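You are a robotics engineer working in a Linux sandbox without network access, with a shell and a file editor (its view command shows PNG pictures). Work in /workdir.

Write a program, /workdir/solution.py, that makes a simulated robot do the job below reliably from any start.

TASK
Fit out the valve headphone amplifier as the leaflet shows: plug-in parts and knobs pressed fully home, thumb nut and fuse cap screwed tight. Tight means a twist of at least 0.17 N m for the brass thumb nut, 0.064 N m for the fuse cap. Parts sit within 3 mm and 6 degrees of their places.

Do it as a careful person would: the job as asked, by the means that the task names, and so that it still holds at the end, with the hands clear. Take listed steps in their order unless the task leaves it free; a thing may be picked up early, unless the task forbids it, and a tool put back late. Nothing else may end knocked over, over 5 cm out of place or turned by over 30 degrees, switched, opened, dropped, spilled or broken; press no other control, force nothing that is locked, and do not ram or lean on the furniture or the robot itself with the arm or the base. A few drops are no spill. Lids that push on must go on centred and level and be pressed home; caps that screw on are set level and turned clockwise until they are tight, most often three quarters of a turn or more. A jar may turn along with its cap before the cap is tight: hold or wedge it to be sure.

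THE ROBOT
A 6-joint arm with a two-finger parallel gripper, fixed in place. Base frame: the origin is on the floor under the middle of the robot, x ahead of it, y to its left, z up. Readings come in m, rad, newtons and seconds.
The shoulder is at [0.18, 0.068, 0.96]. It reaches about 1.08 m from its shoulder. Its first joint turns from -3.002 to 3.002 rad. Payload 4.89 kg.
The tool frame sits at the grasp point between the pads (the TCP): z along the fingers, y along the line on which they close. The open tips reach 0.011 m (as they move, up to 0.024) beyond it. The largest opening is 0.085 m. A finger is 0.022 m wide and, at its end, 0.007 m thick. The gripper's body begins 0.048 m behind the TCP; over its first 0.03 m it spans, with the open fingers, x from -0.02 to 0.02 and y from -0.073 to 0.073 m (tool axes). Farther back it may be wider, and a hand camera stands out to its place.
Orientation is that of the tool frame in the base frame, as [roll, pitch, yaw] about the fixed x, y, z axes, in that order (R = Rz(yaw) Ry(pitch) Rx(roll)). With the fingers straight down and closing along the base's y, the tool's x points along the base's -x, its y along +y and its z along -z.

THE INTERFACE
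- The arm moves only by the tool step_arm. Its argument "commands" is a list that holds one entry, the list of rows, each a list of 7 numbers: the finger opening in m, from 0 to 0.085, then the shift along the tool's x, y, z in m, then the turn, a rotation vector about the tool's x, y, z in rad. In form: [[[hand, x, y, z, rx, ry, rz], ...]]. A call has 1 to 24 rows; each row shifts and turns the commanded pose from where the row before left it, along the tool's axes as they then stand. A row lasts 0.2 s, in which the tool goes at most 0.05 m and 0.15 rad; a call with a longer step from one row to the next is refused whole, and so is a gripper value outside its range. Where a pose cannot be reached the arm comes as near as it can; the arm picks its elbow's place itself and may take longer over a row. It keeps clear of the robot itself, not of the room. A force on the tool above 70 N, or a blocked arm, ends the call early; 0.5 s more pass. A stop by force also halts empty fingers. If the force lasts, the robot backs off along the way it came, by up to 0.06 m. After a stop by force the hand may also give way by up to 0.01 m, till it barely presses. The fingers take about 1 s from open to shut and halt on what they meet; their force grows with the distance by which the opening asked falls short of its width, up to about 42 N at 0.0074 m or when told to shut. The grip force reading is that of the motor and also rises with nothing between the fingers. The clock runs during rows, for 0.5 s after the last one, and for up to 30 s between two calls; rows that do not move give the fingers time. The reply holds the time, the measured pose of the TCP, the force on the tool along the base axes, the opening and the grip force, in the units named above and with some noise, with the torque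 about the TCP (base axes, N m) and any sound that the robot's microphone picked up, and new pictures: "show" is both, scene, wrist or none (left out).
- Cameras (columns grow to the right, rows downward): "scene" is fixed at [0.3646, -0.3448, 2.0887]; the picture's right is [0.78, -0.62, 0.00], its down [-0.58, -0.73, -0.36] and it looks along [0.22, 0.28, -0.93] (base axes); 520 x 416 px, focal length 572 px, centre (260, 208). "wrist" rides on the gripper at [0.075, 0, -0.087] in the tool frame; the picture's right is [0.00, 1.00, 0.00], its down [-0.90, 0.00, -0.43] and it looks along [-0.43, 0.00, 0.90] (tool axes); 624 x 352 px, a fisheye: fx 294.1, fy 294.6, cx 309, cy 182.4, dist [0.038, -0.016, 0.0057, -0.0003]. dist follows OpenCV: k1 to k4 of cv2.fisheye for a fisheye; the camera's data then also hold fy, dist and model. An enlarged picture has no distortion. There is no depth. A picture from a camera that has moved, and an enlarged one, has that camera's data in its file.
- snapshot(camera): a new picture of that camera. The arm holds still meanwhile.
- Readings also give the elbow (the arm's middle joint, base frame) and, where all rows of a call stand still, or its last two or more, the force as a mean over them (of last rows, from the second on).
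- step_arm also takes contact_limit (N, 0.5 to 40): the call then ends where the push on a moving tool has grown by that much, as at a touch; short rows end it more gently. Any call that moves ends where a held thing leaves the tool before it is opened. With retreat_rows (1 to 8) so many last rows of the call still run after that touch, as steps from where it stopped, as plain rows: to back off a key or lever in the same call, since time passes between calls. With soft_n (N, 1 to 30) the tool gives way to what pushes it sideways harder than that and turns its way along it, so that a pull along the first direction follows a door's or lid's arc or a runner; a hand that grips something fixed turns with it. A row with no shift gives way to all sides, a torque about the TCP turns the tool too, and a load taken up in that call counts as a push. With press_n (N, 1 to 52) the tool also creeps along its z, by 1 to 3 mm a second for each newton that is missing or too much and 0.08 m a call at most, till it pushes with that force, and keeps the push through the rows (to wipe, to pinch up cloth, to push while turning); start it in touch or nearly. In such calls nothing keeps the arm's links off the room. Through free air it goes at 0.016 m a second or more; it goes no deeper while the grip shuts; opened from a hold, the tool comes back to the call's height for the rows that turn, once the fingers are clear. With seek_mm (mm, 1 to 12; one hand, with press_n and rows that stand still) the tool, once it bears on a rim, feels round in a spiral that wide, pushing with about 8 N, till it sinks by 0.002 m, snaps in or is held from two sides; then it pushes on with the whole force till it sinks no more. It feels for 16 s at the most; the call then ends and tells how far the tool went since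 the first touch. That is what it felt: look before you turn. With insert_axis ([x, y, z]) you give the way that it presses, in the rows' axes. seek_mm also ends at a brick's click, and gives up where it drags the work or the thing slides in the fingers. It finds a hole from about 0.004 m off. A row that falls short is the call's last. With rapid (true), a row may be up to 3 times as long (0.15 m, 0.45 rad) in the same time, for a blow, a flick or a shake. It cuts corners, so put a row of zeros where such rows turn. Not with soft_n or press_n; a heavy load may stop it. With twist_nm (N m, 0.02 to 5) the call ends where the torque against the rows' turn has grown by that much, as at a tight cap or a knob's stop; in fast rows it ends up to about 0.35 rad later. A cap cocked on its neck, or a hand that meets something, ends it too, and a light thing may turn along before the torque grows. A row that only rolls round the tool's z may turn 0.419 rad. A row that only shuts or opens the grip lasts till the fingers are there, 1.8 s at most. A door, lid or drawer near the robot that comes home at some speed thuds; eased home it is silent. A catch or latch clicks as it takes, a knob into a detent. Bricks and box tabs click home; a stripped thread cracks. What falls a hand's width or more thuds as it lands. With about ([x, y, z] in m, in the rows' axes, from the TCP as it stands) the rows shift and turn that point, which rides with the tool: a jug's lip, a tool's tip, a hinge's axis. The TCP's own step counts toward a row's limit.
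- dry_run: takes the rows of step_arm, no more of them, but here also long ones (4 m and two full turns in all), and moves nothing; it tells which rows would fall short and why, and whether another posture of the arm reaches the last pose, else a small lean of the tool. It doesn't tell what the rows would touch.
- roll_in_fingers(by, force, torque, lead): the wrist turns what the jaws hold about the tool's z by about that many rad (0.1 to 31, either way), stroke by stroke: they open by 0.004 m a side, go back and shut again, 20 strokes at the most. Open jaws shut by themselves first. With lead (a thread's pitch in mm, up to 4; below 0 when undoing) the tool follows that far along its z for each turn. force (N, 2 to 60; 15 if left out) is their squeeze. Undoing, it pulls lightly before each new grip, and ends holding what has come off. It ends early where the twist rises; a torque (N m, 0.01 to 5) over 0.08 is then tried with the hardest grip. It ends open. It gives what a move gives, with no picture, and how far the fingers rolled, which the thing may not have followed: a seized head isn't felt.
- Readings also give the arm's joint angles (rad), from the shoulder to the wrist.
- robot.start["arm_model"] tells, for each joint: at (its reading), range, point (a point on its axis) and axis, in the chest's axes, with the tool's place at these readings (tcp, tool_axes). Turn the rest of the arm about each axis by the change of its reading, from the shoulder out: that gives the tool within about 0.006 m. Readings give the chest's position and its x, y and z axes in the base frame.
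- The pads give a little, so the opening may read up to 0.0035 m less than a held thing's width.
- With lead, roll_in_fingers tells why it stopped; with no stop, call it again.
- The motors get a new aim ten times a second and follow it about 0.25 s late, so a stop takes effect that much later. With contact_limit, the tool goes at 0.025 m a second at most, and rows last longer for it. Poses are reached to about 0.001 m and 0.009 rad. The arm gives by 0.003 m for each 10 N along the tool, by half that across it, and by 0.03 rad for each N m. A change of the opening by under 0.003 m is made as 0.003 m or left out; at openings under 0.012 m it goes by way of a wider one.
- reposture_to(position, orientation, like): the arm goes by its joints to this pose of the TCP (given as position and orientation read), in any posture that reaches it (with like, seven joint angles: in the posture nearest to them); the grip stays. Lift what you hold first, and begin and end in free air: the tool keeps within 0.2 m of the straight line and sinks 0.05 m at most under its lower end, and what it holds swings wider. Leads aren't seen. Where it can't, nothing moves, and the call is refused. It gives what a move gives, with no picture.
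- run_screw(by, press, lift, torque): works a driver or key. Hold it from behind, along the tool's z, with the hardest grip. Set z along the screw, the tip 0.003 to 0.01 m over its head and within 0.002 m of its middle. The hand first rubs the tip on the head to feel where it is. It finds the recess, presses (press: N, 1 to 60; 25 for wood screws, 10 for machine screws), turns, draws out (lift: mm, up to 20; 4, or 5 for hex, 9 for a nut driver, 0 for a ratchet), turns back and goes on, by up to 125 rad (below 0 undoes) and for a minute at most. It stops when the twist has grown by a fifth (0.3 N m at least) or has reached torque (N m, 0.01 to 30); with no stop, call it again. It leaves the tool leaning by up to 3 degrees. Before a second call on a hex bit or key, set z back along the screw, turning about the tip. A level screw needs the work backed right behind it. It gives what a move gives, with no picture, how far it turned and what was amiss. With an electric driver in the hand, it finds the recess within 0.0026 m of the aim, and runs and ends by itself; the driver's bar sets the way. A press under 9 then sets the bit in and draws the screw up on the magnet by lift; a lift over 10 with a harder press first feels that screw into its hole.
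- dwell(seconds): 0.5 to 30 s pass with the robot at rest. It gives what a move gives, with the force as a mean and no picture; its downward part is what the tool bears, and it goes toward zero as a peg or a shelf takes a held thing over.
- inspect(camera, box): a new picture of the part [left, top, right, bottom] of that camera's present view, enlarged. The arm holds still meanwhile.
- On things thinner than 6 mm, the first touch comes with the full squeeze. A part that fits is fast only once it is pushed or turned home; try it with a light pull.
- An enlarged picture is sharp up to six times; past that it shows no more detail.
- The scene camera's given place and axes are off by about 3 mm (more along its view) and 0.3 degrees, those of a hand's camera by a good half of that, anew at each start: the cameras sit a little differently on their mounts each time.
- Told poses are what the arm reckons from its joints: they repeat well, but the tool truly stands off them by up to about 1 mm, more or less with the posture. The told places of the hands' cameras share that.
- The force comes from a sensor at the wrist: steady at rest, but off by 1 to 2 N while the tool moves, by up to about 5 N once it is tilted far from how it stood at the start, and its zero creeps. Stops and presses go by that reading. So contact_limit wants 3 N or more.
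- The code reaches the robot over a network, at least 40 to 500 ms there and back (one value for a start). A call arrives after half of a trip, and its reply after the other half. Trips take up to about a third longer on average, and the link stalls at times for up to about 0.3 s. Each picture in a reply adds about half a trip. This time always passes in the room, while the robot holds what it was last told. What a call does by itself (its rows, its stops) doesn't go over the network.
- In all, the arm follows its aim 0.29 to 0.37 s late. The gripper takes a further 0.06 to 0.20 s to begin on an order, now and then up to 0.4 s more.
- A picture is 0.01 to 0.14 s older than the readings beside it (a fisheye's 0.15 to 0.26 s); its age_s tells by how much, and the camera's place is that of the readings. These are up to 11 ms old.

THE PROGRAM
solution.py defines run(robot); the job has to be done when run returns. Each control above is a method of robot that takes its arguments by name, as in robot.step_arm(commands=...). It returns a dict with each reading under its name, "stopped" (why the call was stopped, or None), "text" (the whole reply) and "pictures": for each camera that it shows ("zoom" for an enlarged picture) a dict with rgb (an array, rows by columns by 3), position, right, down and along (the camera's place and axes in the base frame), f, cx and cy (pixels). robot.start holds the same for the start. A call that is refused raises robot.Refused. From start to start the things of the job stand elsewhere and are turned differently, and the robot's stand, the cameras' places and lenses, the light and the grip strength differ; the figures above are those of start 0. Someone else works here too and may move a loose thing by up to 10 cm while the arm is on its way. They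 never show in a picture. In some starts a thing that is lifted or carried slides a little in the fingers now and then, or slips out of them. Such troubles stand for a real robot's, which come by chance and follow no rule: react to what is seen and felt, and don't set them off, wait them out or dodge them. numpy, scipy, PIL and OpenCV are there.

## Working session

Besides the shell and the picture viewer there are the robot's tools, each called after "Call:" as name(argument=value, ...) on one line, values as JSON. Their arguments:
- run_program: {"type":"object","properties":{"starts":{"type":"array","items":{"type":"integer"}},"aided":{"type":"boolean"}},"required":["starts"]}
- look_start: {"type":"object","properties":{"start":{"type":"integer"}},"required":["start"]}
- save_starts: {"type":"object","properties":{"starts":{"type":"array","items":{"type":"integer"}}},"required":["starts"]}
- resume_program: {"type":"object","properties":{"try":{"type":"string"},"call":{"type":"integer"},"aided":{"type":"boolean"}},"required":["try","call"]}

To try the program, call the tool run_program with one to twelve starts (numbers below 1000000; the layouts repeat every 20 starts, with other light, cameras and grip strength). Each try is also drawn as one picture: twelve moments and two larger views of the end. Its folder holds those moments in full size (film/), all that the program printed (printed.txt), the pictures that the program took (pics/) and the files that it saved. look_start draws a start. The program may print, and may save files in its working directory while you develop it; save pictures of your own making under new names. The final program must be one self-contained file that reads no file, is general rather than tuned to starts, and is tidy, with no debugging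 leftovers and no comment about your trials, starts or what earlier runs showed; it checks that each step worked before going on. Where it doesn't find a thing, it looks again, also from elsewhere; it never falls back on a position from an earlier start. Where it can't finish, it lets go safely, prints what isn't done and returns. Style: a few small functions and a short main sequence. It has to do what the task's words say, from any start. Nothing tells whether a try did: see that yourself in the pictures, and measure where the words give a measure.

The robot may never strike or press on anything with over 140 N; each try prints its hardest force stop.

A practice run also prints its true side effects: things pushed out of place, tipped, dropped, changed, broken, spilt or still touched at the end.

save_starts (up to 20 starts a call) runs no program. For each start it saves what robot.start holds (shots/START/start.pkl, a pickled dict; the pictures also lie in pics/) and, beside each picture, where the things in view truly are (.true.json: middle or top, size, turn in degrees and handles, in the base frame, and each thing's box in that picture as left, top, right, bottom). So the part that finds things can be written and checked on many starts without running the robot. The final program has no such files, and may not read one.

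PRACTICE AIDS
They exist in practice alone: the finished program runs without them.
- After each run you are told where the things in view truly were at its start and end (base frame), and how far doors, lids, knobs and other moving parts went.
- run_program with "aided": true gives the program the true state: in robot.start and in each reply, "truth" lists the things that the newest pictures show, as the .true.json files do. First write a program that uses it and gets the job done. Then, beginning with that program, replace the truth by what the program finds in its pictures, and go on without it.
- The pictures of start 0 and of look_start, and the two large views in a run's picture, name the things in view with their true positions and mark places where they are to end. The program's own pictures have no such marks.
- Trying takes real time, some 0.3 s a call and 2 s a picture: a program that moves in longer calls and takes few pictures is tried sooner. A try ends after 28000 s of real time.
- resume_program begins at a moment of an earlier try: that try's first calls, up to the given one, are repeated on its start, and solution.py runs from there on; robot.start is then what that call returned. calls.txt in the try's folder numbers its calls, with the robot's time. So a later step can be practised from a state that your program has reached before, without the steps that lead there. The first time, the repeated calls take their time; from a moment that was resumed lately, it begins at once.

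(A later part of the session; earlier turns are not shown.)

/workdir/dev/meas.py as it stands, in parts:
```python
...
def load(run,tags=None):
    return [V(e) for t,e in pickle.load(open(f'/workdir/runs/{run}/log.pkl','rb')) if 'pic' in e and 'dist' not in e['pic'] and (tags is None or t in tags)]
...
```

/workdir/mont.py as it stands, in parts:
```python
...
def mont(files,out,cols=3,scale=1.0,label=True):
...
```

View /tmp/a.png

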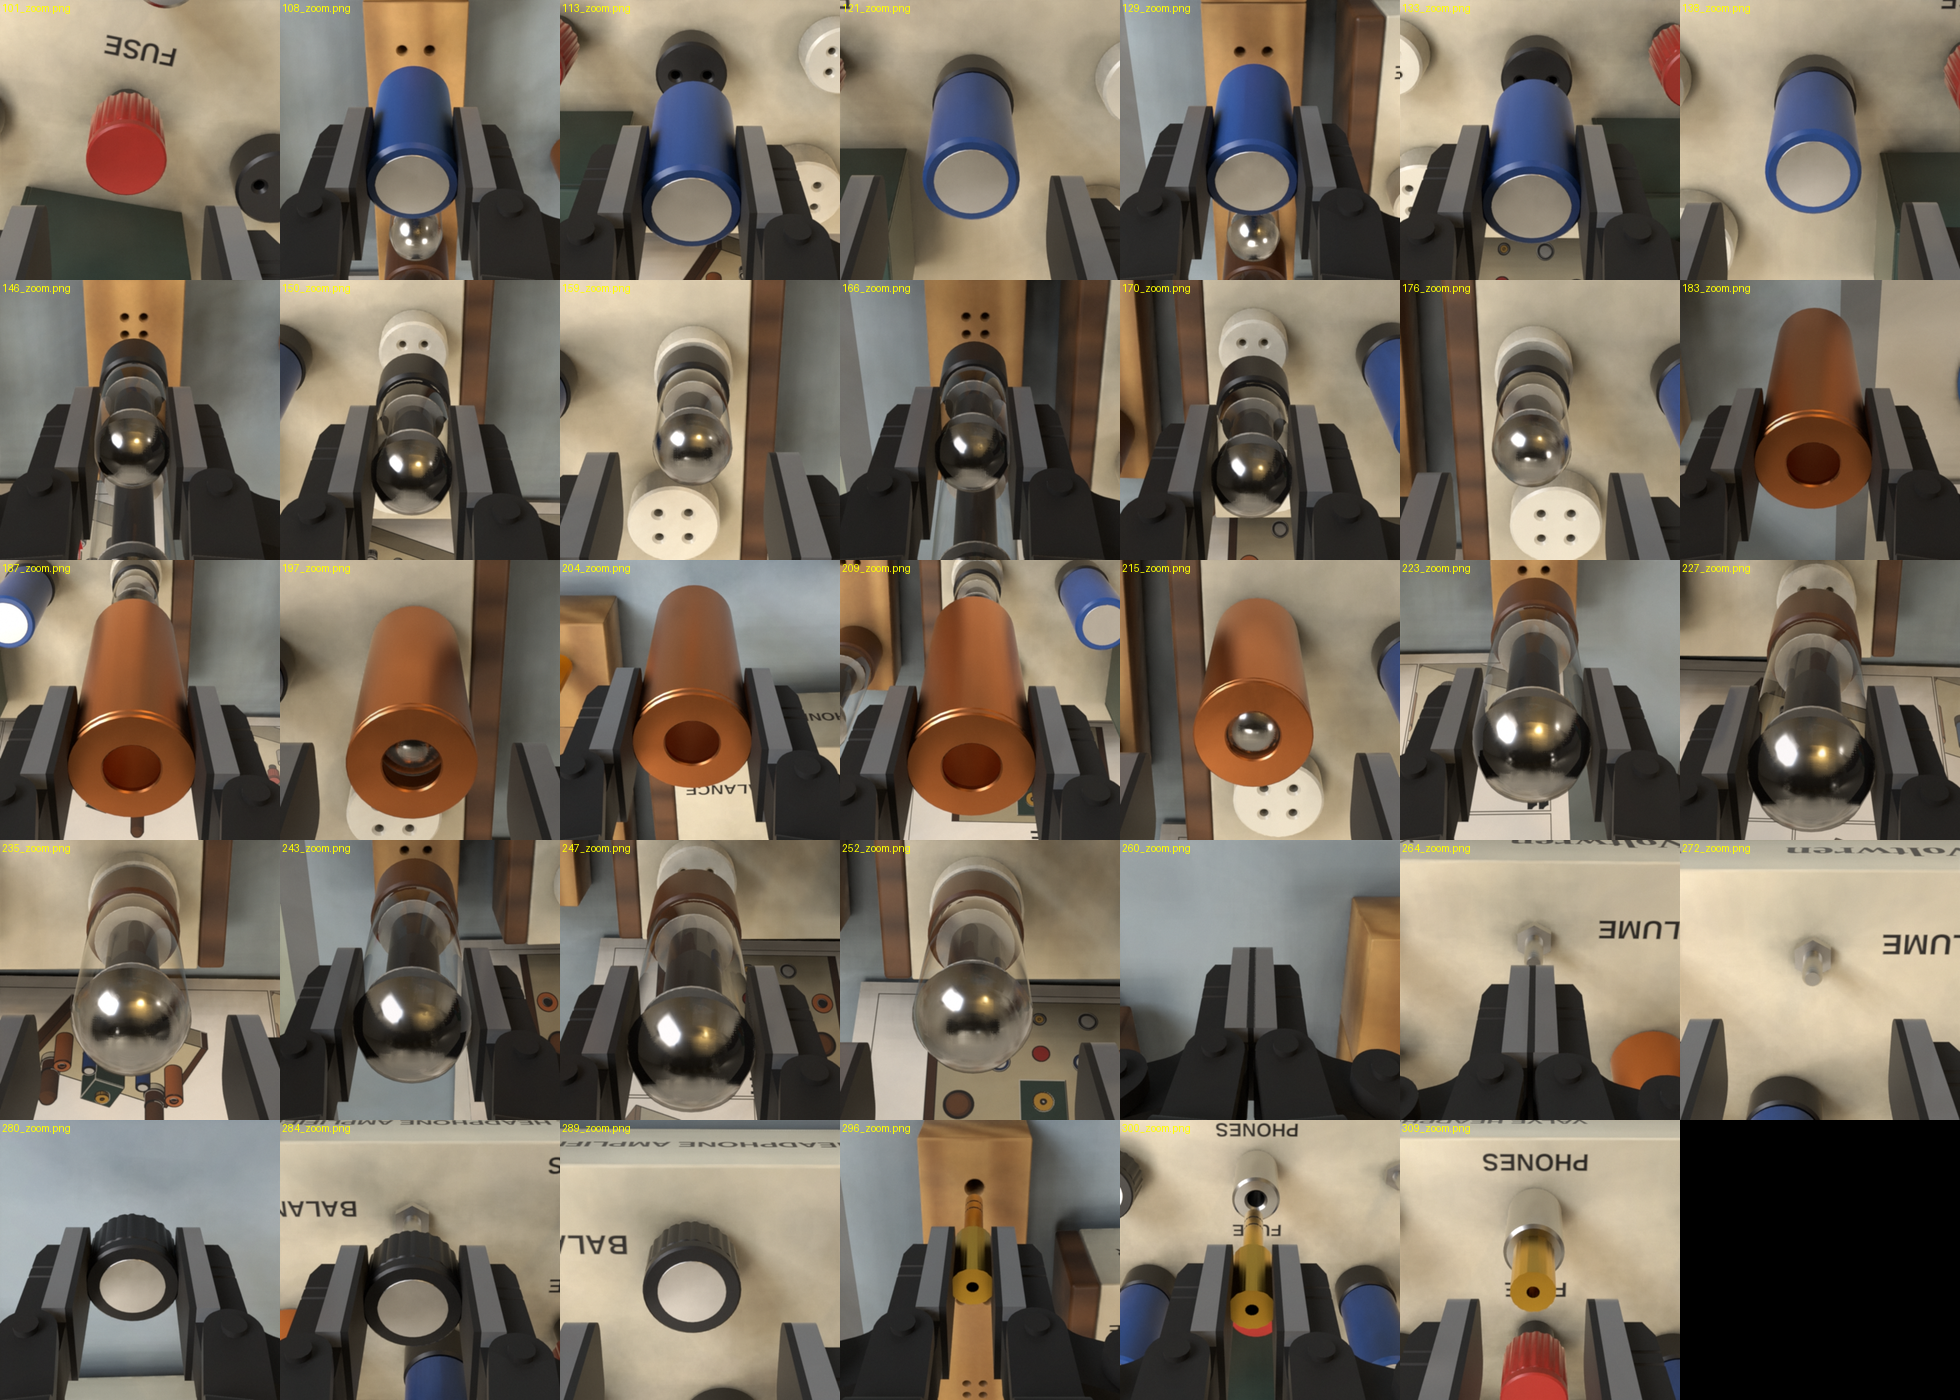

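```bash
cd /workdir; ls; ls dev runs; cat dev/base.py
```

```text
dev
mont.py
pics
runs
shots
solution.py
start0
dev:
ba.py
base.py
e1.py
e2.py
e3.py
e4.py
e5.py
meas.py
side.py

runs:
002_start1
003_start4
004_start4
005_start4
006_start4
007_start4
008_start4
import numpy as np, pickle, time
from scipy.spatial.transform import Rotation as Rot
np.set_printoptions(precision=4,suppress=True,linewidth=200)
def rz(a): return Rot.from_rotvec([0,0,a]).as_matrix()
def down(yaw,tilt=0): return rz(yaw)@Rot.from_rotvec([0,-tilt,0]).as_matrix()@np.diag([-1.,1,-1])
class Arm:
    def __init__(s,robot):
        s.robot=robot; s.log=[]; s.take(robot.start); s.hand=s.r['grip_width']; s.hand=min(s.hand,0.085); s.truth={}
    def take(s,r,tag=''):
        s.r=r; s.p=np.array(r['position']); s.R=Rot.from_euler('xyz',r['orientation']).as_matrix()
        s.log.append((tag,r)); return r
    def rows(s,p,R,hand,step=0.045,turn=0.14,n=None):
        rv=Rot.from_matrix(s.R.T@R).as_rotvec(); d=np.asarray(p)-s.p
        n=n or max(1,int(np.ceil(max(np.linalg.norm(d)/step,np.linalg.norm(rv)/turn))))
        out=[];Rk=s.R
        for k in range(n):
            out.append([hand,*(Rk.T@d/n),*(rv/n)]); Rk=Rk@Rot.from_rotvec(rv/n).as_matrix()
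        return [[float(v) for v in r] for r in out]
    def go(s,p=None,R=None,hand=None,step=0.045,turn=0.14,still=1,tag='go',n=None,**kw):
        p=s.p if p is None else np.asarray(p,float); R=s.R if R is None else R
        if hand is not None: s.hand=hand
        while True:
            rows=s.rows(p,R,s.hand,step,turn,n)
            last=len(rows)+still<=24
            rows=(rows+[[s.hand,0,0,0,0,0,0]]*still) if last else rows[:20]
            r=s.take(s.robot.step_arm(commands=[rows],**kw),tag)
            if last or r['stopped']: break
        print(f"{tag}: t={r['t']} p={s.p} err={(s.p-p)*1000} aerr={Rot.from_matrix(s.R@R.T).as_rotvec()} F={r['wrist_force']} M={r['moment']} w={r['grip_width']} g={r['grip_force']} stop={r['stopped']}")
        return r
    def say(s): print('   TEXT',s.r['text'].replace('\n',' | '))
    def look(s,cam='wrist',box=None,tag=''):
        r=s.robot.inspect(camera=cam,box=box) if box is not None else s.robot.snapshot(camera=cam)
        pic=r['pictures']['zoom' if box is not None else cam]
        s.log.append((tag,dict(pic=pic,p=s.p,R=s.R,truth=r.get('truth'),w=s.r['grip_width'],keys=list(r))))
        return r
    def save(s): pickle.dump(s.log,open('log.pkl','wb'))
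def things(r,name):
    t=r['truth']
    if isinstance(t,dict): t=t.get('things',sum([v['things'] if isinstance(v,dict) else v for v in t.values() if isinstance(v,(dict,list))],[]))
    return [x for x in t if x['name']==name]
CAM=np.array([0.075,0,-0.087])
def fish(pic,P):
    q=np.array([pic['right'],pic['down'],pic['along']])@(np.asarray(P)-pic['position'])
    if 'dist' not in pic: return np.array([pic['cx']+pic['f']*q[0]/q[2],pic['cy']+pic['f']*q[1]/q[2]]),q[2]
    r=np.hypot(q[0],q[1]); th=np.arctan2(r,q[2]); k=pic['dist']
    d=th*(1+k[0]*th**2+k[1]*th**4+k[2]*th**6+k[3]*th**8)
    return np.array([pic['cx']+pic['f']*d*q[0]/r,pic['cy']+pic['fy']*d*q[1]/r]),np.linalg.norm(q)
def zoom(a,P,half,tag=''):
    t=0.4449; A=np.array([[0,1,0],[-np.cos(t),0,-np.sin(t)],[-np.sin(t),0,np.cos(t)]])@a.R.T
    w=dict(right=A[0],down=A[1],along=A[2],position=a.p+a.R@CAM,f=294.1,fy=294.6,cx=309,cy=182.4,dist=[0.038,-0.016,0.0057,-0.0003])
    c,d=fish(w,P); h=half/d*w['f']
    box=[max(0,c[0]-h),max(0,c[1]-h),min(624,c[0]+h),min(352,c[1]+h)]
    try: return a.look(box=[int(round(b)) for b in box],tag=tag)
    except Exception as e: print('zoom failed',box,e)
def aim(P,yaw,tilt,dist,off=0.15):
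    """tool pose whose camera looks at P from dist; P is off rad above the picture's middle"""
    R=down(yaw,tilt); ang=0.444-off
    return np.asarray(P)-R@(CAM+dist*np.array([-np.sin(ang),0,np.cos(ang)])),R
def tip(w): return np.interp(w,[0,0.012,0.03,0.042,0.056,0.07,0.085],[0.0243,0.0243,0.0236,0.0225,0.0202,0.0165,0.011])
def short(a):
    t=[l for l in a.r['text'].split('\n') if not l.startswith(('chest','elbow','joint','orientation'))]
    print('   >>',' | '.join(t), )
def still(a,n,tag='still',**kw):
    a.take(a.robot.step_arm(commands=[[[a.hand,0,0,0,0,0,0]]*n],**kw),tag); print(tag,kw); short(a)
def tr(a,name,P,half=0.04):
    r=zoom(a,P,half,name)
    if r and 'truth' in r: print('   TRUTH',[(x['name'],x['centre'],x['yaw'],x['tilt'],x['foot_top_z']) for x in r['truth'] if x['name'] in(name,'amplifier chassis')])
def pick(a,name,xy,tipz,yaw,w,high=0.95):
    R=down(yaw); z=tipz+tip(w)
    a.go([a.p[0],a.p[1],high],tag='up')
    a.go([*xy,high],R,hand=min(0.085,w+0.016),tag='over '+name)
    a.go([*xy,z+0.02],still=2,tag='near'); a.go([*xy,z],R,still=2,tag='at')
    a.hand=0.0; still(a,3,'shut')
    a.go([*xy,z+0.04],step=0.01,tag='lift'); tr(a,name,a.p+[0,0,-0.025]); a.go([*xy,high],tag='lift')
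def hover(a,name,xy,z,yaw,high=0.95):
    R=down(yaw)
    a.go([*xy,high],R,tag='carry'); a.go([*xy,z+0.01],R,still=2,tag='hover'); tr(a,name,a.p+[0,0,-0.035]);a.go([*xy,z],R,still=3,tag='hover')
def leave(a,name,w):
    P=a.p+[0,0,-0.025]
    a.hand=w+0.012; still(a,3,'open'); a.go(a.p+[0,0,0.05],step=0.02,tag='away'); tr(a,name,P)
```

```bash
cd /workdir; cat dev/meas.py; cat dev/ba.py; cat dev/e5.py; cat mont.py
```

```text
import numpy as np, pickle, cv2, sys
from scipy.spatial.transform import Rotation as Rot
from scipy.optimize import least_squares
from scipy.ndimage import map_coordinates
sys.path.insert(0,'/workdir'); from mont import mont
np.set_printoptions(precision=3,suppress=True,linewidth=200)
def rz(a): return Rot.from_rotvec([0,0,a]).as_matrix()
class V:
    def __init__(s,e):
        p=e['pic']; s.rgb=p['rgb']; s.img=cv2.GaussianBlur(np.sqrt(p['rgb'].astype(np.float32)*255),(0,0),1.0)
        s.pos0=np.array(p['position']); A=np.array([p['right'],p['down'],p['along']]); s.A0=Rot.from_matrix(A).as_matrix()
        s.f=p['f']; s.c=np.array([p['cx'],p['cy']])-0.5; s.e=e; s.cal(np.zeros(6))
    def cal(s,h):
        s.pos=s.pos0+s.A0.T@h[:3]; s.A=Rot.from_rotvec(h[3:]).as_matrix()@s.A0
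    def proj(s,P):
        q=(P-s.pos)@s.A.T; return s.c+s.f*q[...,:2]/q[...,2:]
    def ray(s,uv):
        d=np.r_[(np.array(uv)-s.c)/s.f,1]@s.A; return d/np.linalg.norm(d)
    def rect(s,o,R,z,hu,hv,res):
        u,v=np.meshgrid(np.arange(-hu,hu,res),np.arange(hv,-hv,-res))
        P=o+np.stack([u,v,0*u],-1)@R.T; P[...,2]=z
        m=s.proj(P).astype(np.float32); return cv2.remap(s.rgb,m[...,0],m[...,1],cv2.INTER_LINEAR)
    def search(s,P,T,rng):
        a=s.proj(P); t=s.proj(P+1e-4*T)-a; t/=np.linalg.norm(t,axis=1)[:,None]+1e-12; n=np.c_[t[:,1],-t[:,0]]
        k=np.arange(-rng-1,rng+1.01,0.5); g=(a[:,None]+k[None,:,None]*n[:,None]).astype(np.float32)
        prof=sum(cv2.remap(s.img,g[...,0]+np.float32(j)*t[:,None,0].astype(np.float32),g[...,1]+np.float32(j)*t[:,None,1].astype(np.float32),cv2.INTER_LINEAR) for j in(-1,0,1))/3
        d=np.linalg.norm(prof[:,2:]-prof[:,:-2],axis=2); kk=k[1:-1]
        i=np.argmax((d*np.exp(-0.5*(kk/rng)**2))[:,1:-1],1)+1; r=np.arange(len(a))
        l,m,h=d[r,i-1],d[r,i],d[r,i+1]; ok=(m>=l)&(m>=h)&(m>2.5)
        off=kk[i]+0.25*(l-h)/np.minimum(l-2*m+h,-1e-6)
        ok&=(a>rng+2).all(1)&(a<np.array(s.rgb.shape[1::-1])-rng-3).all(1)
        return a+off[:,None]*n,n,ok,m
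def load(run,tags=None):
    return [V(e) for t,e in pickle.load(open(f'/workdir/runs/{run}/log.pkl','rb')) if 'pic' in e and 'dist' not in e['pic'] and (tags is None or t in tags)]
def ring(c,r,n=36):
    a=np.arange(n)*2*np.pi/n; e=np.c_[np.cos(a),np.sin(a),0*a]
    return np.array(c)+r*e,np.c_[-e[:,1],e[:,0],0*a]
def line(a,b,n=20):
    a=np.array(a,float);b=np.array(b,float); t=np.linspace(.08,.92,n)[:,None]
    return a+t*(b-a),np.tile((b-a)/np.linalg.norm(b-a),(n,1))
from meas import *
vs=load('005_start4',['all','part'])+[v for v in load('004_start4') if v.f>400]
G=dict(ox=766,oy=-8,oz=0,yaw=-88,hx=-2,hy=0,hz=0,rx=0,ry=0,rz=0, deck=787.7,W=130,D=90,
 lu=100,lv=58,lz=803,lr=18,lp=6,lq=6,lh=1.7,su=108,sv=-8,sz=803,sr=14,sp=4.5,sq=4.5,sh=1.7,cu=52,cv=0,cz=802,cr=13.5,cp=6,ch=2,fv=-12,fz=808,fr=7,jv=-62,jz=824,jr=9,jh=3.5,tv=58,tw=25,td=25)
fixed=['oz','D','jh']
def model(g):
    E=[]
    for s in(-1,1):
        E.append(('deck',)+line([s*g['W'],-85,g['deck']],[s*g['W'],85,g['deck']],40))
        for k,n in(('l',4),('s',4),('c',2)):
            c=np.array([s*g[k+'u'],g[k+'v'],g[k+'z']])
            E.append((k+'far',)+ring(c,g[k+'r'],48)+(c,))
            for a,b in ([(1,1),(1,-1),(-1,1),(-1,-1)] if n==4 else [(1,0),(-1,0)]):
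                cc=c+[a*g[k+'p'],b*g.get(k+'q',0),0]
                E.append(('hole',)+ring(cc,g[k+'h'],12)+(cc,))
    E.append(('deck',)+line([-125,-g['D'],g['deck']],[125,-g['D'],g['deck']],50))
    for k in 'fj':
        c=np.array([0,g[k+'v'],g[k+'z']]); E.append((k+'far',)+ring(c,g[k+'r'])+(c,))
    return E
def world(g,P,vec=False):
    P=P@rz(np.radians(g['yaw'])).T
    return P if vec else (P+[g['ox'],g['oy'],g['oz']])/1000
def cal(g):
    for v in vs: v.cal(np.array([g[k] for k in('hx','hy','hz','rx','ry','rz')])/1000)
def flat(g):
    E=model(g); return world(g,np.vstack([e[1] for e in E])),world(g,np.vstack([e[2] for e in E]),True),E
def run(G,keys,mm):
    cal(G); P,T,E=flat(G); obs=[]
    for v in vs:
        vis=[]
        for e in E:
            if e[0].endswith('far'):
                c=world(G,e[3]); d=c-v.pos; d[2]=0; r=world(G,e[1])-c
                vis.append(r@d/np.linalg.norm(r,axis=1)/np.linalg.norm(d)>-0.1)
            elif e[0]=='hole':
                d=world(G,e[3])-v.pos; vis.append(np.full(len(e[1]),np.hypot(d[0],d[1])<-0.35*d[2]))
            else: vis.append(np.ones(len(e[1]),bool))
        rng=max(2,int(mm/1000*v.f/0.24))
        q,n,ok,m=v.search(P,T,rng); ok&=np.concatenate(vis)&((P-v.pos)@v.A[2]>0.05)
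        obs.append((q,n,ok))
    def res(x):
        g=dict(G,**dict(zip(keys,x))); cal(g); P,_,_=flat(g)
        return np.concatenate([((v.proj(P[ok])-q[ok])*n[ok]).sum(1)/v.f*240 for v,(q,n,ok) in zip(vs,obs)]+[np.array([g[k] for k in('hx','hy','hz','rx','ry','rz')])*0.03])
    r=least_squares(res,[G[k] for k in keys],loss='cauchy',f_scale=mm/5,diff_step=None,x_scale=1.0,max_nfev=12)
    G.update(zip(keys,r.x)); print(mm,len(r.fun),np.median(abs(r.fun))); return obs
pose=['ox','oy','yaw','hx','hy','hz','rx','ry','rz','deck','lz','sz','cz','fz','jz']
run(G,pose,5); run(G,pose+['lu','lv','su','sv','cu','cv','fv','jv'],4)
allk=[k for k in G if k not in fixed+['tv','tw','td']]
for mm in(3,2,1.5,1,0.8): obs=run(G,allk,mm)
print({k:round(v,2) for k,v in G.items()})
pickle.dump(G,open('/tmp/G.pkl','wb'))
cal(G);P,T,E=flat(G); ims=[]
for k in(0,1,2,4,6,16,17,19,21,33,34,36):
    v=vs[k]; im=v.rgb.copy()
    for p,o in zip(v.proj(P),obs[k][2]):
        if abs(p).max()<2000: cv2.circle(im,tuple((p*16).round().astype(int).tolist()),12,(255,0,0) if o else (0,120,255),-1,cv2.LINE_AA,4)
    ims.append(im)
mont(ims,'/tmp/a.png',4,0.8)
for k,(v,(q,n,ok)) in enumerate(zip(vs,obs)):
    if ok.sum()<150: continue
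    f=lambda x:((v.proj(P[ok]+np.r_[x[:2],0]/1000)-q[ok])*n[ok]).sum(1)/v.f*240
    r=least_squares(f,np.zeros(2),loss='cauchy',f_scale=0.2); print(k,v.e['p'],np.degrees(np.arctan2(v.e['R'][0,1]*-1,v.e['R'][1,1])).round(),ok.sum(),r.x)
def run(robot):
    a=Arm(robot); off=np.array([0.0,-0.0002])
    Rc=rz(np.radians(-88.02))[:2,:2]; o=np.array([0.7660,-0.0081]); C=lambda u,v:o+Rc@[u/1000,v/1000]; y0=np.radians(1.98)
    try:
        for name,xys,top,deep,w,uv,entry,F in [
          ('capacitor',[(0.702,0.24),(0.702,-0.19)],0.820,0.022,0.025,(52,-2),0.806+0.058,(15,30)),
          ('small valve',[(0.76,0.24),(0.76,-0.19)],0.830,0.026,0.021,(108,-8),0.806+0.067,(15,30)),
          ('valve screen',[(0.782,0.333),(0.619,-0.129)],0.816,0.022,0.031,(108,-8),0.862+0.076,(15,30)),
          ('large valve',[(0.82,0.24),(0.82,-0.19)],0.869,0.034,0.031,(100,55),0.806+0.108,(15,30)),
          ('control knob',[(0.631,0.181),(0.584,-0.069)],0.758,0.014,0.026,(62,-62),0.807+0.018,(15,30)),
          ('jack adapter',[(0.645,-0.19)],0.796,0.016,0.012,(0,-64),0.822+0.052,(15,30))]:
          for k,xy in enumerate(xys):
            print('=====',name,k)
            pick(a,name,off+xy,top-deep,0,w,high=1.0)
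            hover(a,name,C(uv[0]*(2*k-1),uv[1]),entry+0.003-deep+tip(w),y0,high=1.0)
            if name=='valve screen': a.go(a.p-[0,0,0.05],step=0.006,contact_limit=4,tag='down')
            if k==0:
                for f in (8,15,22,30): still(a,5,press_n=f)
            else: still(a,5,press_n=30,seek_mm=2)
            leave(a,name,w)
        a.go(a.p+[-0.1,0,0.1]); a.look()
    finally: a.save()
import sys
from PIL import Image, ImageDraw
def mont(files,out,cols=3,scale=1.0,label=True):
    ims=[Image.open(f).convert('RGB') if isinstance(f,str) else Image.fromarray(f) for f in files]
    if scale!=1: ims=[i.resize((int(i.width*scale),int(i.height*scale)),Image.LANCZOS) for i in ims]
    w=max(i.width for i in ims);h=max(i.height for i in ims)
    rows=(len(ims)+cols-1)//cols
    M=Image.new('RGB',(w*cols,h*rows))
    d=ImageDraw.Draw(M)
    for k,i in enumerate(ims):
        M.paste(i,((k%cols)*w,(k//cols)*h))
        if label: d.text(((k%cols)*w+2,(k//cols)*h+2),files[k].split('/')[-1] if isinstance(files[k],str) else str(k),fill=(255,255,0))
    M.save(out)
if __name__=='__main__':
    mont(sys.argv[4:],sys.argv[1],int(sys.argv[2]),float(sys.argv[3]))
```

View /workdir/start0/pics/000_scene.png

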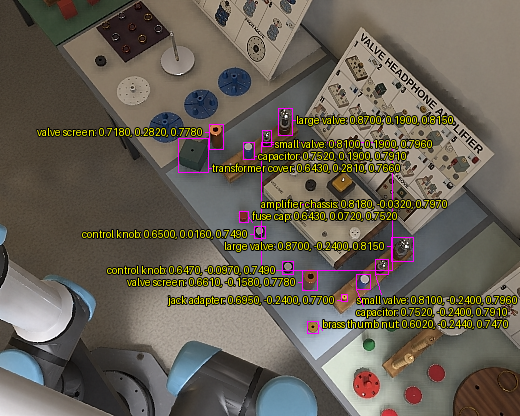

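```bash
cd /workdir; python3 - <<'E'
import pickle,sys
from mont import mont
ims=[pickle.load(open(f'shots/{k}/start.pkl','rb'))['pictures']['scene']['rgb'] for k in range(20)]
mont(ims[:9],'/tmp/a.png',3,1.0); mont(ims[9:18],'/tmp/b.png',3,1.0)
s=pickle.load(open('shots/0/start.pkl','rb'))
print(s.keys()); print(s['arm_model']); print(s['text'])
for k in range(20):
    s=pickle.load(open(f'shots/{k}/start.pkl','rb')); p=s['pictures']['scene']
    print(k,s['position'],s['orientation'],p['position'],p['along'],p['f'],s['joint angles'])
E
cat shots/0/pics/*scene.true.json | head -c 2500
```

```text
dict_keys(['stopped', 'text', 't', 'position', 'orientation', 'wrist_force', 'moment', 'grip_width', 'grip_force', 'joint angles', 'elbow', 'chest position', 'chest axes', 'pictures', 'arm_model'])
{'at': [-1.05592, -0.02793, 0.0, 1.80624, 1.77832, 1.5708, -1.05592], 'range': [[-2.96706, 2.96706], [-1.65806, 1.95477], [0.0, 0.0], [0.03491, 2.86234], [-1.15192, 4.76475], [-2.96706, 2.96706], [-3.05433, 3.05433]], 'point': [[0.06, 0.0, 0.0], [0.1801, 0.068, 0.0], [0.1801, 0.068, 0.0], [0.0602, 0.0138, 0.4248], [0.2491, -0.32, 0.3441], [0.3597, -0.2575, 0.3441], [0.4089, -0.3445, 0.2441]], 'axis': [[0.0, 0.0, 1.0], [0.8703, 0.4925, 0.0], [0.0, 0.0, 0.0], [0.8703, 0.4925, 0.0], [-0.8703, -0.4925, 0.0], [-0.4925, 0.8703, -0.0001], [0.0, -0.0001, -1.0]], 'slides': [False, False, False, False, False, False, False], 'tcp': [0.4089, -0.3445, 0.102], 'tool_axes': [[-1.0, 0.0, 0.0], [0.0, 1.0, -0.0001], [0.0, -0.0001, -1.0]]}
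t: 0.0
position: [0.4089, -0.3447, 1.0621]
orientation: [-3.141, 0.0, -3.142]
wrist_force: [0.0, 0.0, 0.0]
moment: [0.0, 0.0, 0.0]
grip_width: 0.085
grip_force: 0.1
joint angles: [-1.056, -0.028, 0.0, 1.806, 1.778, 1.571, -1.056]
elbow: [0.0601, 0.014, 1.385]
chest position: [0.0001, 0.0, 0.96]
chest axes: [[1.0, 0.0, 0.0], [0.0, 1.0, 0.0], [0.0, 0.0, 1.0]]
0 [0.4089, -0.3447, 1.0621] [-3.141, 0.0, -3.142] [ 0.3646 -0.3448  2.0887] [ 0.2221  0.2786 -0.9344] 571.5 [-1.056, -0.028, 0.0, 1.806, 1.778, 1.571, -1.056]
1 [0.4691, 0.2238, 1.0704] [3.141, 0.002, 3.14] [ 0.4775 -0.0898  1.7631] [ 0.1544 -0.0446 -0.987 ] 418.9 [0.209, -0.093, 0.0, 1.845, 1.754, 1.571, 0.209]
2 [0.4915, -0.2382, 1.0254] [-3.142, 0.0, -3.141] [ 0.4695 -0.2005  1.7423] [ 0.2273  0.0884 -0.9698] 426.7 [-0.78, 0.002, 0.0, 1.874, 1.876, 1.571, -0.78]
3 [-0.0259, -0.547, 1.0836] [-3.142, 0.0, -3.142] [ 0.0073 -0.3808  2.1036] [ 0.325  -0.0501 -0.9444] 571.5 [-1.97, 0.117, 0.0, 1.599, 1.716, 1.571, -1.972]
4 [0.4277, 0.2956, 1.0788] [3.141, 0.0, 3.14] [0.4493 0.0959 1.768 ] [ 0.3273 -0.0841 -0.9412] 571.5 [0.389, -0.082, 0.0, 1.813, 1.733, 1.571, 0.391]
5 [0.5735, 0.2573, 1.0865] [3.141, 0.0, -3.141] [ 0.4472 -0.2058  1.7244] [ 0.2795  0.3057 -0.9102] 478.6 [0.229, 0.166, 0.0, 1.534, 1.7, 1.571, 0.229]
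6 [0.4565, -0.017, 1.0184] [3.141, -0.003, 3.142] [ 0.2907 -0.4299  2.1075] [ 0.2766  0.1802 -0.9439] 571.5 [-0.387, -0.241, 0.0, 2.101, 1.857, 1.571, -0.387]
7 [0.0359, -0.5969, 1.0052] [3.14, -0.002, 3.142] [ 0.2964 -0.4221  1.7319] [ 0.0453 -0.3039 -0.9516] 493.1 [-1.836, 0.264, 0.0, 1.627, 1.888, 1.573, -1.838]
8 [0.2065, -0.4979, 1.0741] [-3.142, 0.0, 3.142] [ 0.3593 -0.123   1.7671] [ 0.0769 -0.3767 -0.9231] 497.6 [-1.546, 0.037, 0.0, 1.71, 1.747, 1.571, -1.546]
9 [0.3635, 0.2529, 1.0772] [3.141, 0.0, -3.141] [0.2117 0.2088 1.7506] [ 0.1969  0.1417 -0.9701] 426.3 [0.349, -0.279, 0.0, 1.976, 1.696, 1.571, 0.349]
10 [0.5568, -0.234, 1.0361] [-3.14, 0.0, 3.142] [ 0.1194 -0.4393  1.8204] [ 0.1851 -0.0524 -0.9813] 483.0 [-0.686, 0.127, 0.0, 1.71, 1.84, 1.571, -0.688]
11 [0.2991, -0.3392, 1.0754] [-3.141, 0.0, -3.141] [ 0.1645 -0.4716  1.728 ] [ 0.3293 -0.0208 -0.944 ] 397.2 [-1.286, -0.225, 0.0, 1.941, 1.716, 1.571, -1.286]
12 [0.5583, -0.1112, 1.0522] [-3.141, 0.0, -3.141] [ 0.1195 -0.3486  1.7733] [ 0.2472 -0.212  -0.9455] 489.3 [-0.485, 0.026, 0.0, 1.777, 1.803, 1.571, -0.485]
13 [0.5542, 0.0056, 1.0317] [3.142, 0.0, -3.141] [0.3903 0.2725 1.8236] [ 0.1056  0.1677 -0.9802] 503.0 [-0.264, 0.0, 0.0, 1.859, 1.859, 1.571, -0.264]
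14 [0.2881, -0.3224, 1.0103] [3.141, 0.0, 3.142] [ 0.2219 -0.3406  1.8205] [ 0.1932 -0.1061 -0.9754] 529.8 [-1.302, -0.241, 0.0, 2.124, 1.881, 1.571, -1.302]
15 [0.5783, -0.1543, 1.0605] [3.142, 0.0, 3.141] [0.2444 0.4601 2.056 ] [ 0.2375 -0.2342 -0.9427] 523.5 [-0.539, 0.096, 0.0, 1.682, 1.777, 1.571, -0.539]
16 [0.4782, 0.3217, 1.0422] [3.141, -0.002, -3.14] [0.1573 0.4514 1.8039] [ 0.1158  0.1192 -0.9861] 476.7 [0.398, 0.073, 0.0, 1.754, 1.827, 1.569, 0.398]
17 [0.4218, -0.1488, 1.1064] [-3.142, 0.0, 3.141] [ 0.2731 -0.2194  1.749 ] [ 0.1513 -0.2118 -0.9655] 451.2 [-0.74, -0.297, 0.0, 1.913, 1.618, 1.571, -0.74]
18 [0.0161, -0.5033, 1.0059] [-3.142, 0.0, -3.142] [ 0.3574 -0.259   1.7768] [ 0.0049 -0.2553 -0.9668] 357.4 [-1.927, 0.047, 0.0, 1.88, 1.927, 1.571, -1.927]
19 [0.3895, -0.2202, 1.0146] [-3.142, 0.0, 3.14] [ 0.4406 -0.1047  1.8044] [ 0.175  -0.0273 -0.9842] 418.1 [-0.934, -0.241, 0.0, 2.114, 1.871, 1.571, -0.932]
{"time_s": 0.0, "things": [{"name": "amplifier chassis", "centre": [0.818, -0.032, 0.797], "size": [0.28, 0.18, 0.114], "yaw": -87.0, "tilt": 0, "foot_top_z": [0.74, 0.854], "box": [261, 142, 392, 270]}, {"name": "valve screen", "centre": [0.718, 0.282, 0.778], "size": [0.031, 0.031, 0.076], "yaw": 59.0, "tilt": 0, "foot_top_z": [0.74, 0.816], "box": [209, 124, 223, 149]}, {"name": "valve screen", "centre": [0.661, -0.158, 0.778], "size": [0.031, 0.031, 0.076], "yaw": 156.0, "tilt": 0, "foot_top_z": [0.74, 0.816], "box": [302, 270, 317, 290]}, {"name": "transformer cover", "centre": [0.643, 0.281, 0.766], "size": [0.056, 0.056, 0.053], "yaw": -150.0, "tilt": 0, "foot_top_z": [0.74, 0.793], "box": [178, 138, 208, 172]}, {"name": "fuse", "centre": [0.695, 0.19, 0.778], "size": [0.006, 0.006, 0.032], "yaw": -90.0, "tilt": 0, "foot_top_z": [0.762, 0.794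]}, {"name": "large valve", "centre": [0.87, 0.19, 0.815], "size": [0.033, 0.033, 0.108], "yaw": -90.0, "tilt": 0, "foot_top_z": [0.761, 0.869], "box": [278, 108, 292, 135]}, {"name": "small valve", "centre": [0.81, 0.19, 0.796], "size": [0.023, 0.023, 0.067], "yaw": -90.0, "tilt": 0, "foot_top_z": [0.763, 0.83], "box": [262, 130, 271, 146]}, {"name": "capacitor", "centre": [0.752, 0.19, 0.791], "size": [0.025, 0.025, 0.058], "yaw": -90.0, "tilt": 0, "foot_top_z": [0.762, 0.82], "box": [243, 142, 254, 159]}, {"name": "control knob", "centre": [0.647, -0.097, 0.749], "size": [0.026, 0.026, 0.018], "yaw": -131.0, "tilt": 0, "foot_top_z": [0.74, 0.758], "box": [282, 261, 293, 274]}, {"name": "large valve", "centre": [0.87, -0.24, 0.815], "size": [0.033, 0.033, 0.108], "yaw": -90.0, "tilt": 0, "foot_top_z": [0.761, 0.869], "box": [391, 237, 413, 261]}, {"name": "small valve", "centre": [0.81, -0.24, 0.796], "size": [0.023, 0.023, 0.067], "yaw": -90.0, "tilt": 0, "foot_top_z": [0.763, 0.83], "box": [375, 259, 388, 274]}, {"name": "capacitor", "centre": [0.752, -0.24, 0.791], "size": [0.025, 0.025, 0.058], "yaw": -90.0, "tilt": 0, "foot_top_z": [0.762, 0.82], "box": [356, 274, 370, 289]}, {"name": "control knob", "centre": [0.65, 0.016, 0.749], "size": [0.026, 0.026, 0.018], "yaw": -97.0, "tilt": 0, "foot_top_z": [0.74, 0.758], "box": [254, 226, 265, 238]}, {"name": "brass thumb nut", "centre": [0.602, -0.244, 0.747], "size": [0.025, 0.025, 0.014], "yaw": -62.0, "tilt": 0, "foot_top_z": [0.74, 0.754], "box": [307, 321, 318, 333]}, {"name": "fuse cap", "centre": [0.643, 0.072, 0.752], "size": [0.022, 0.022, 0.024], "ya
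```

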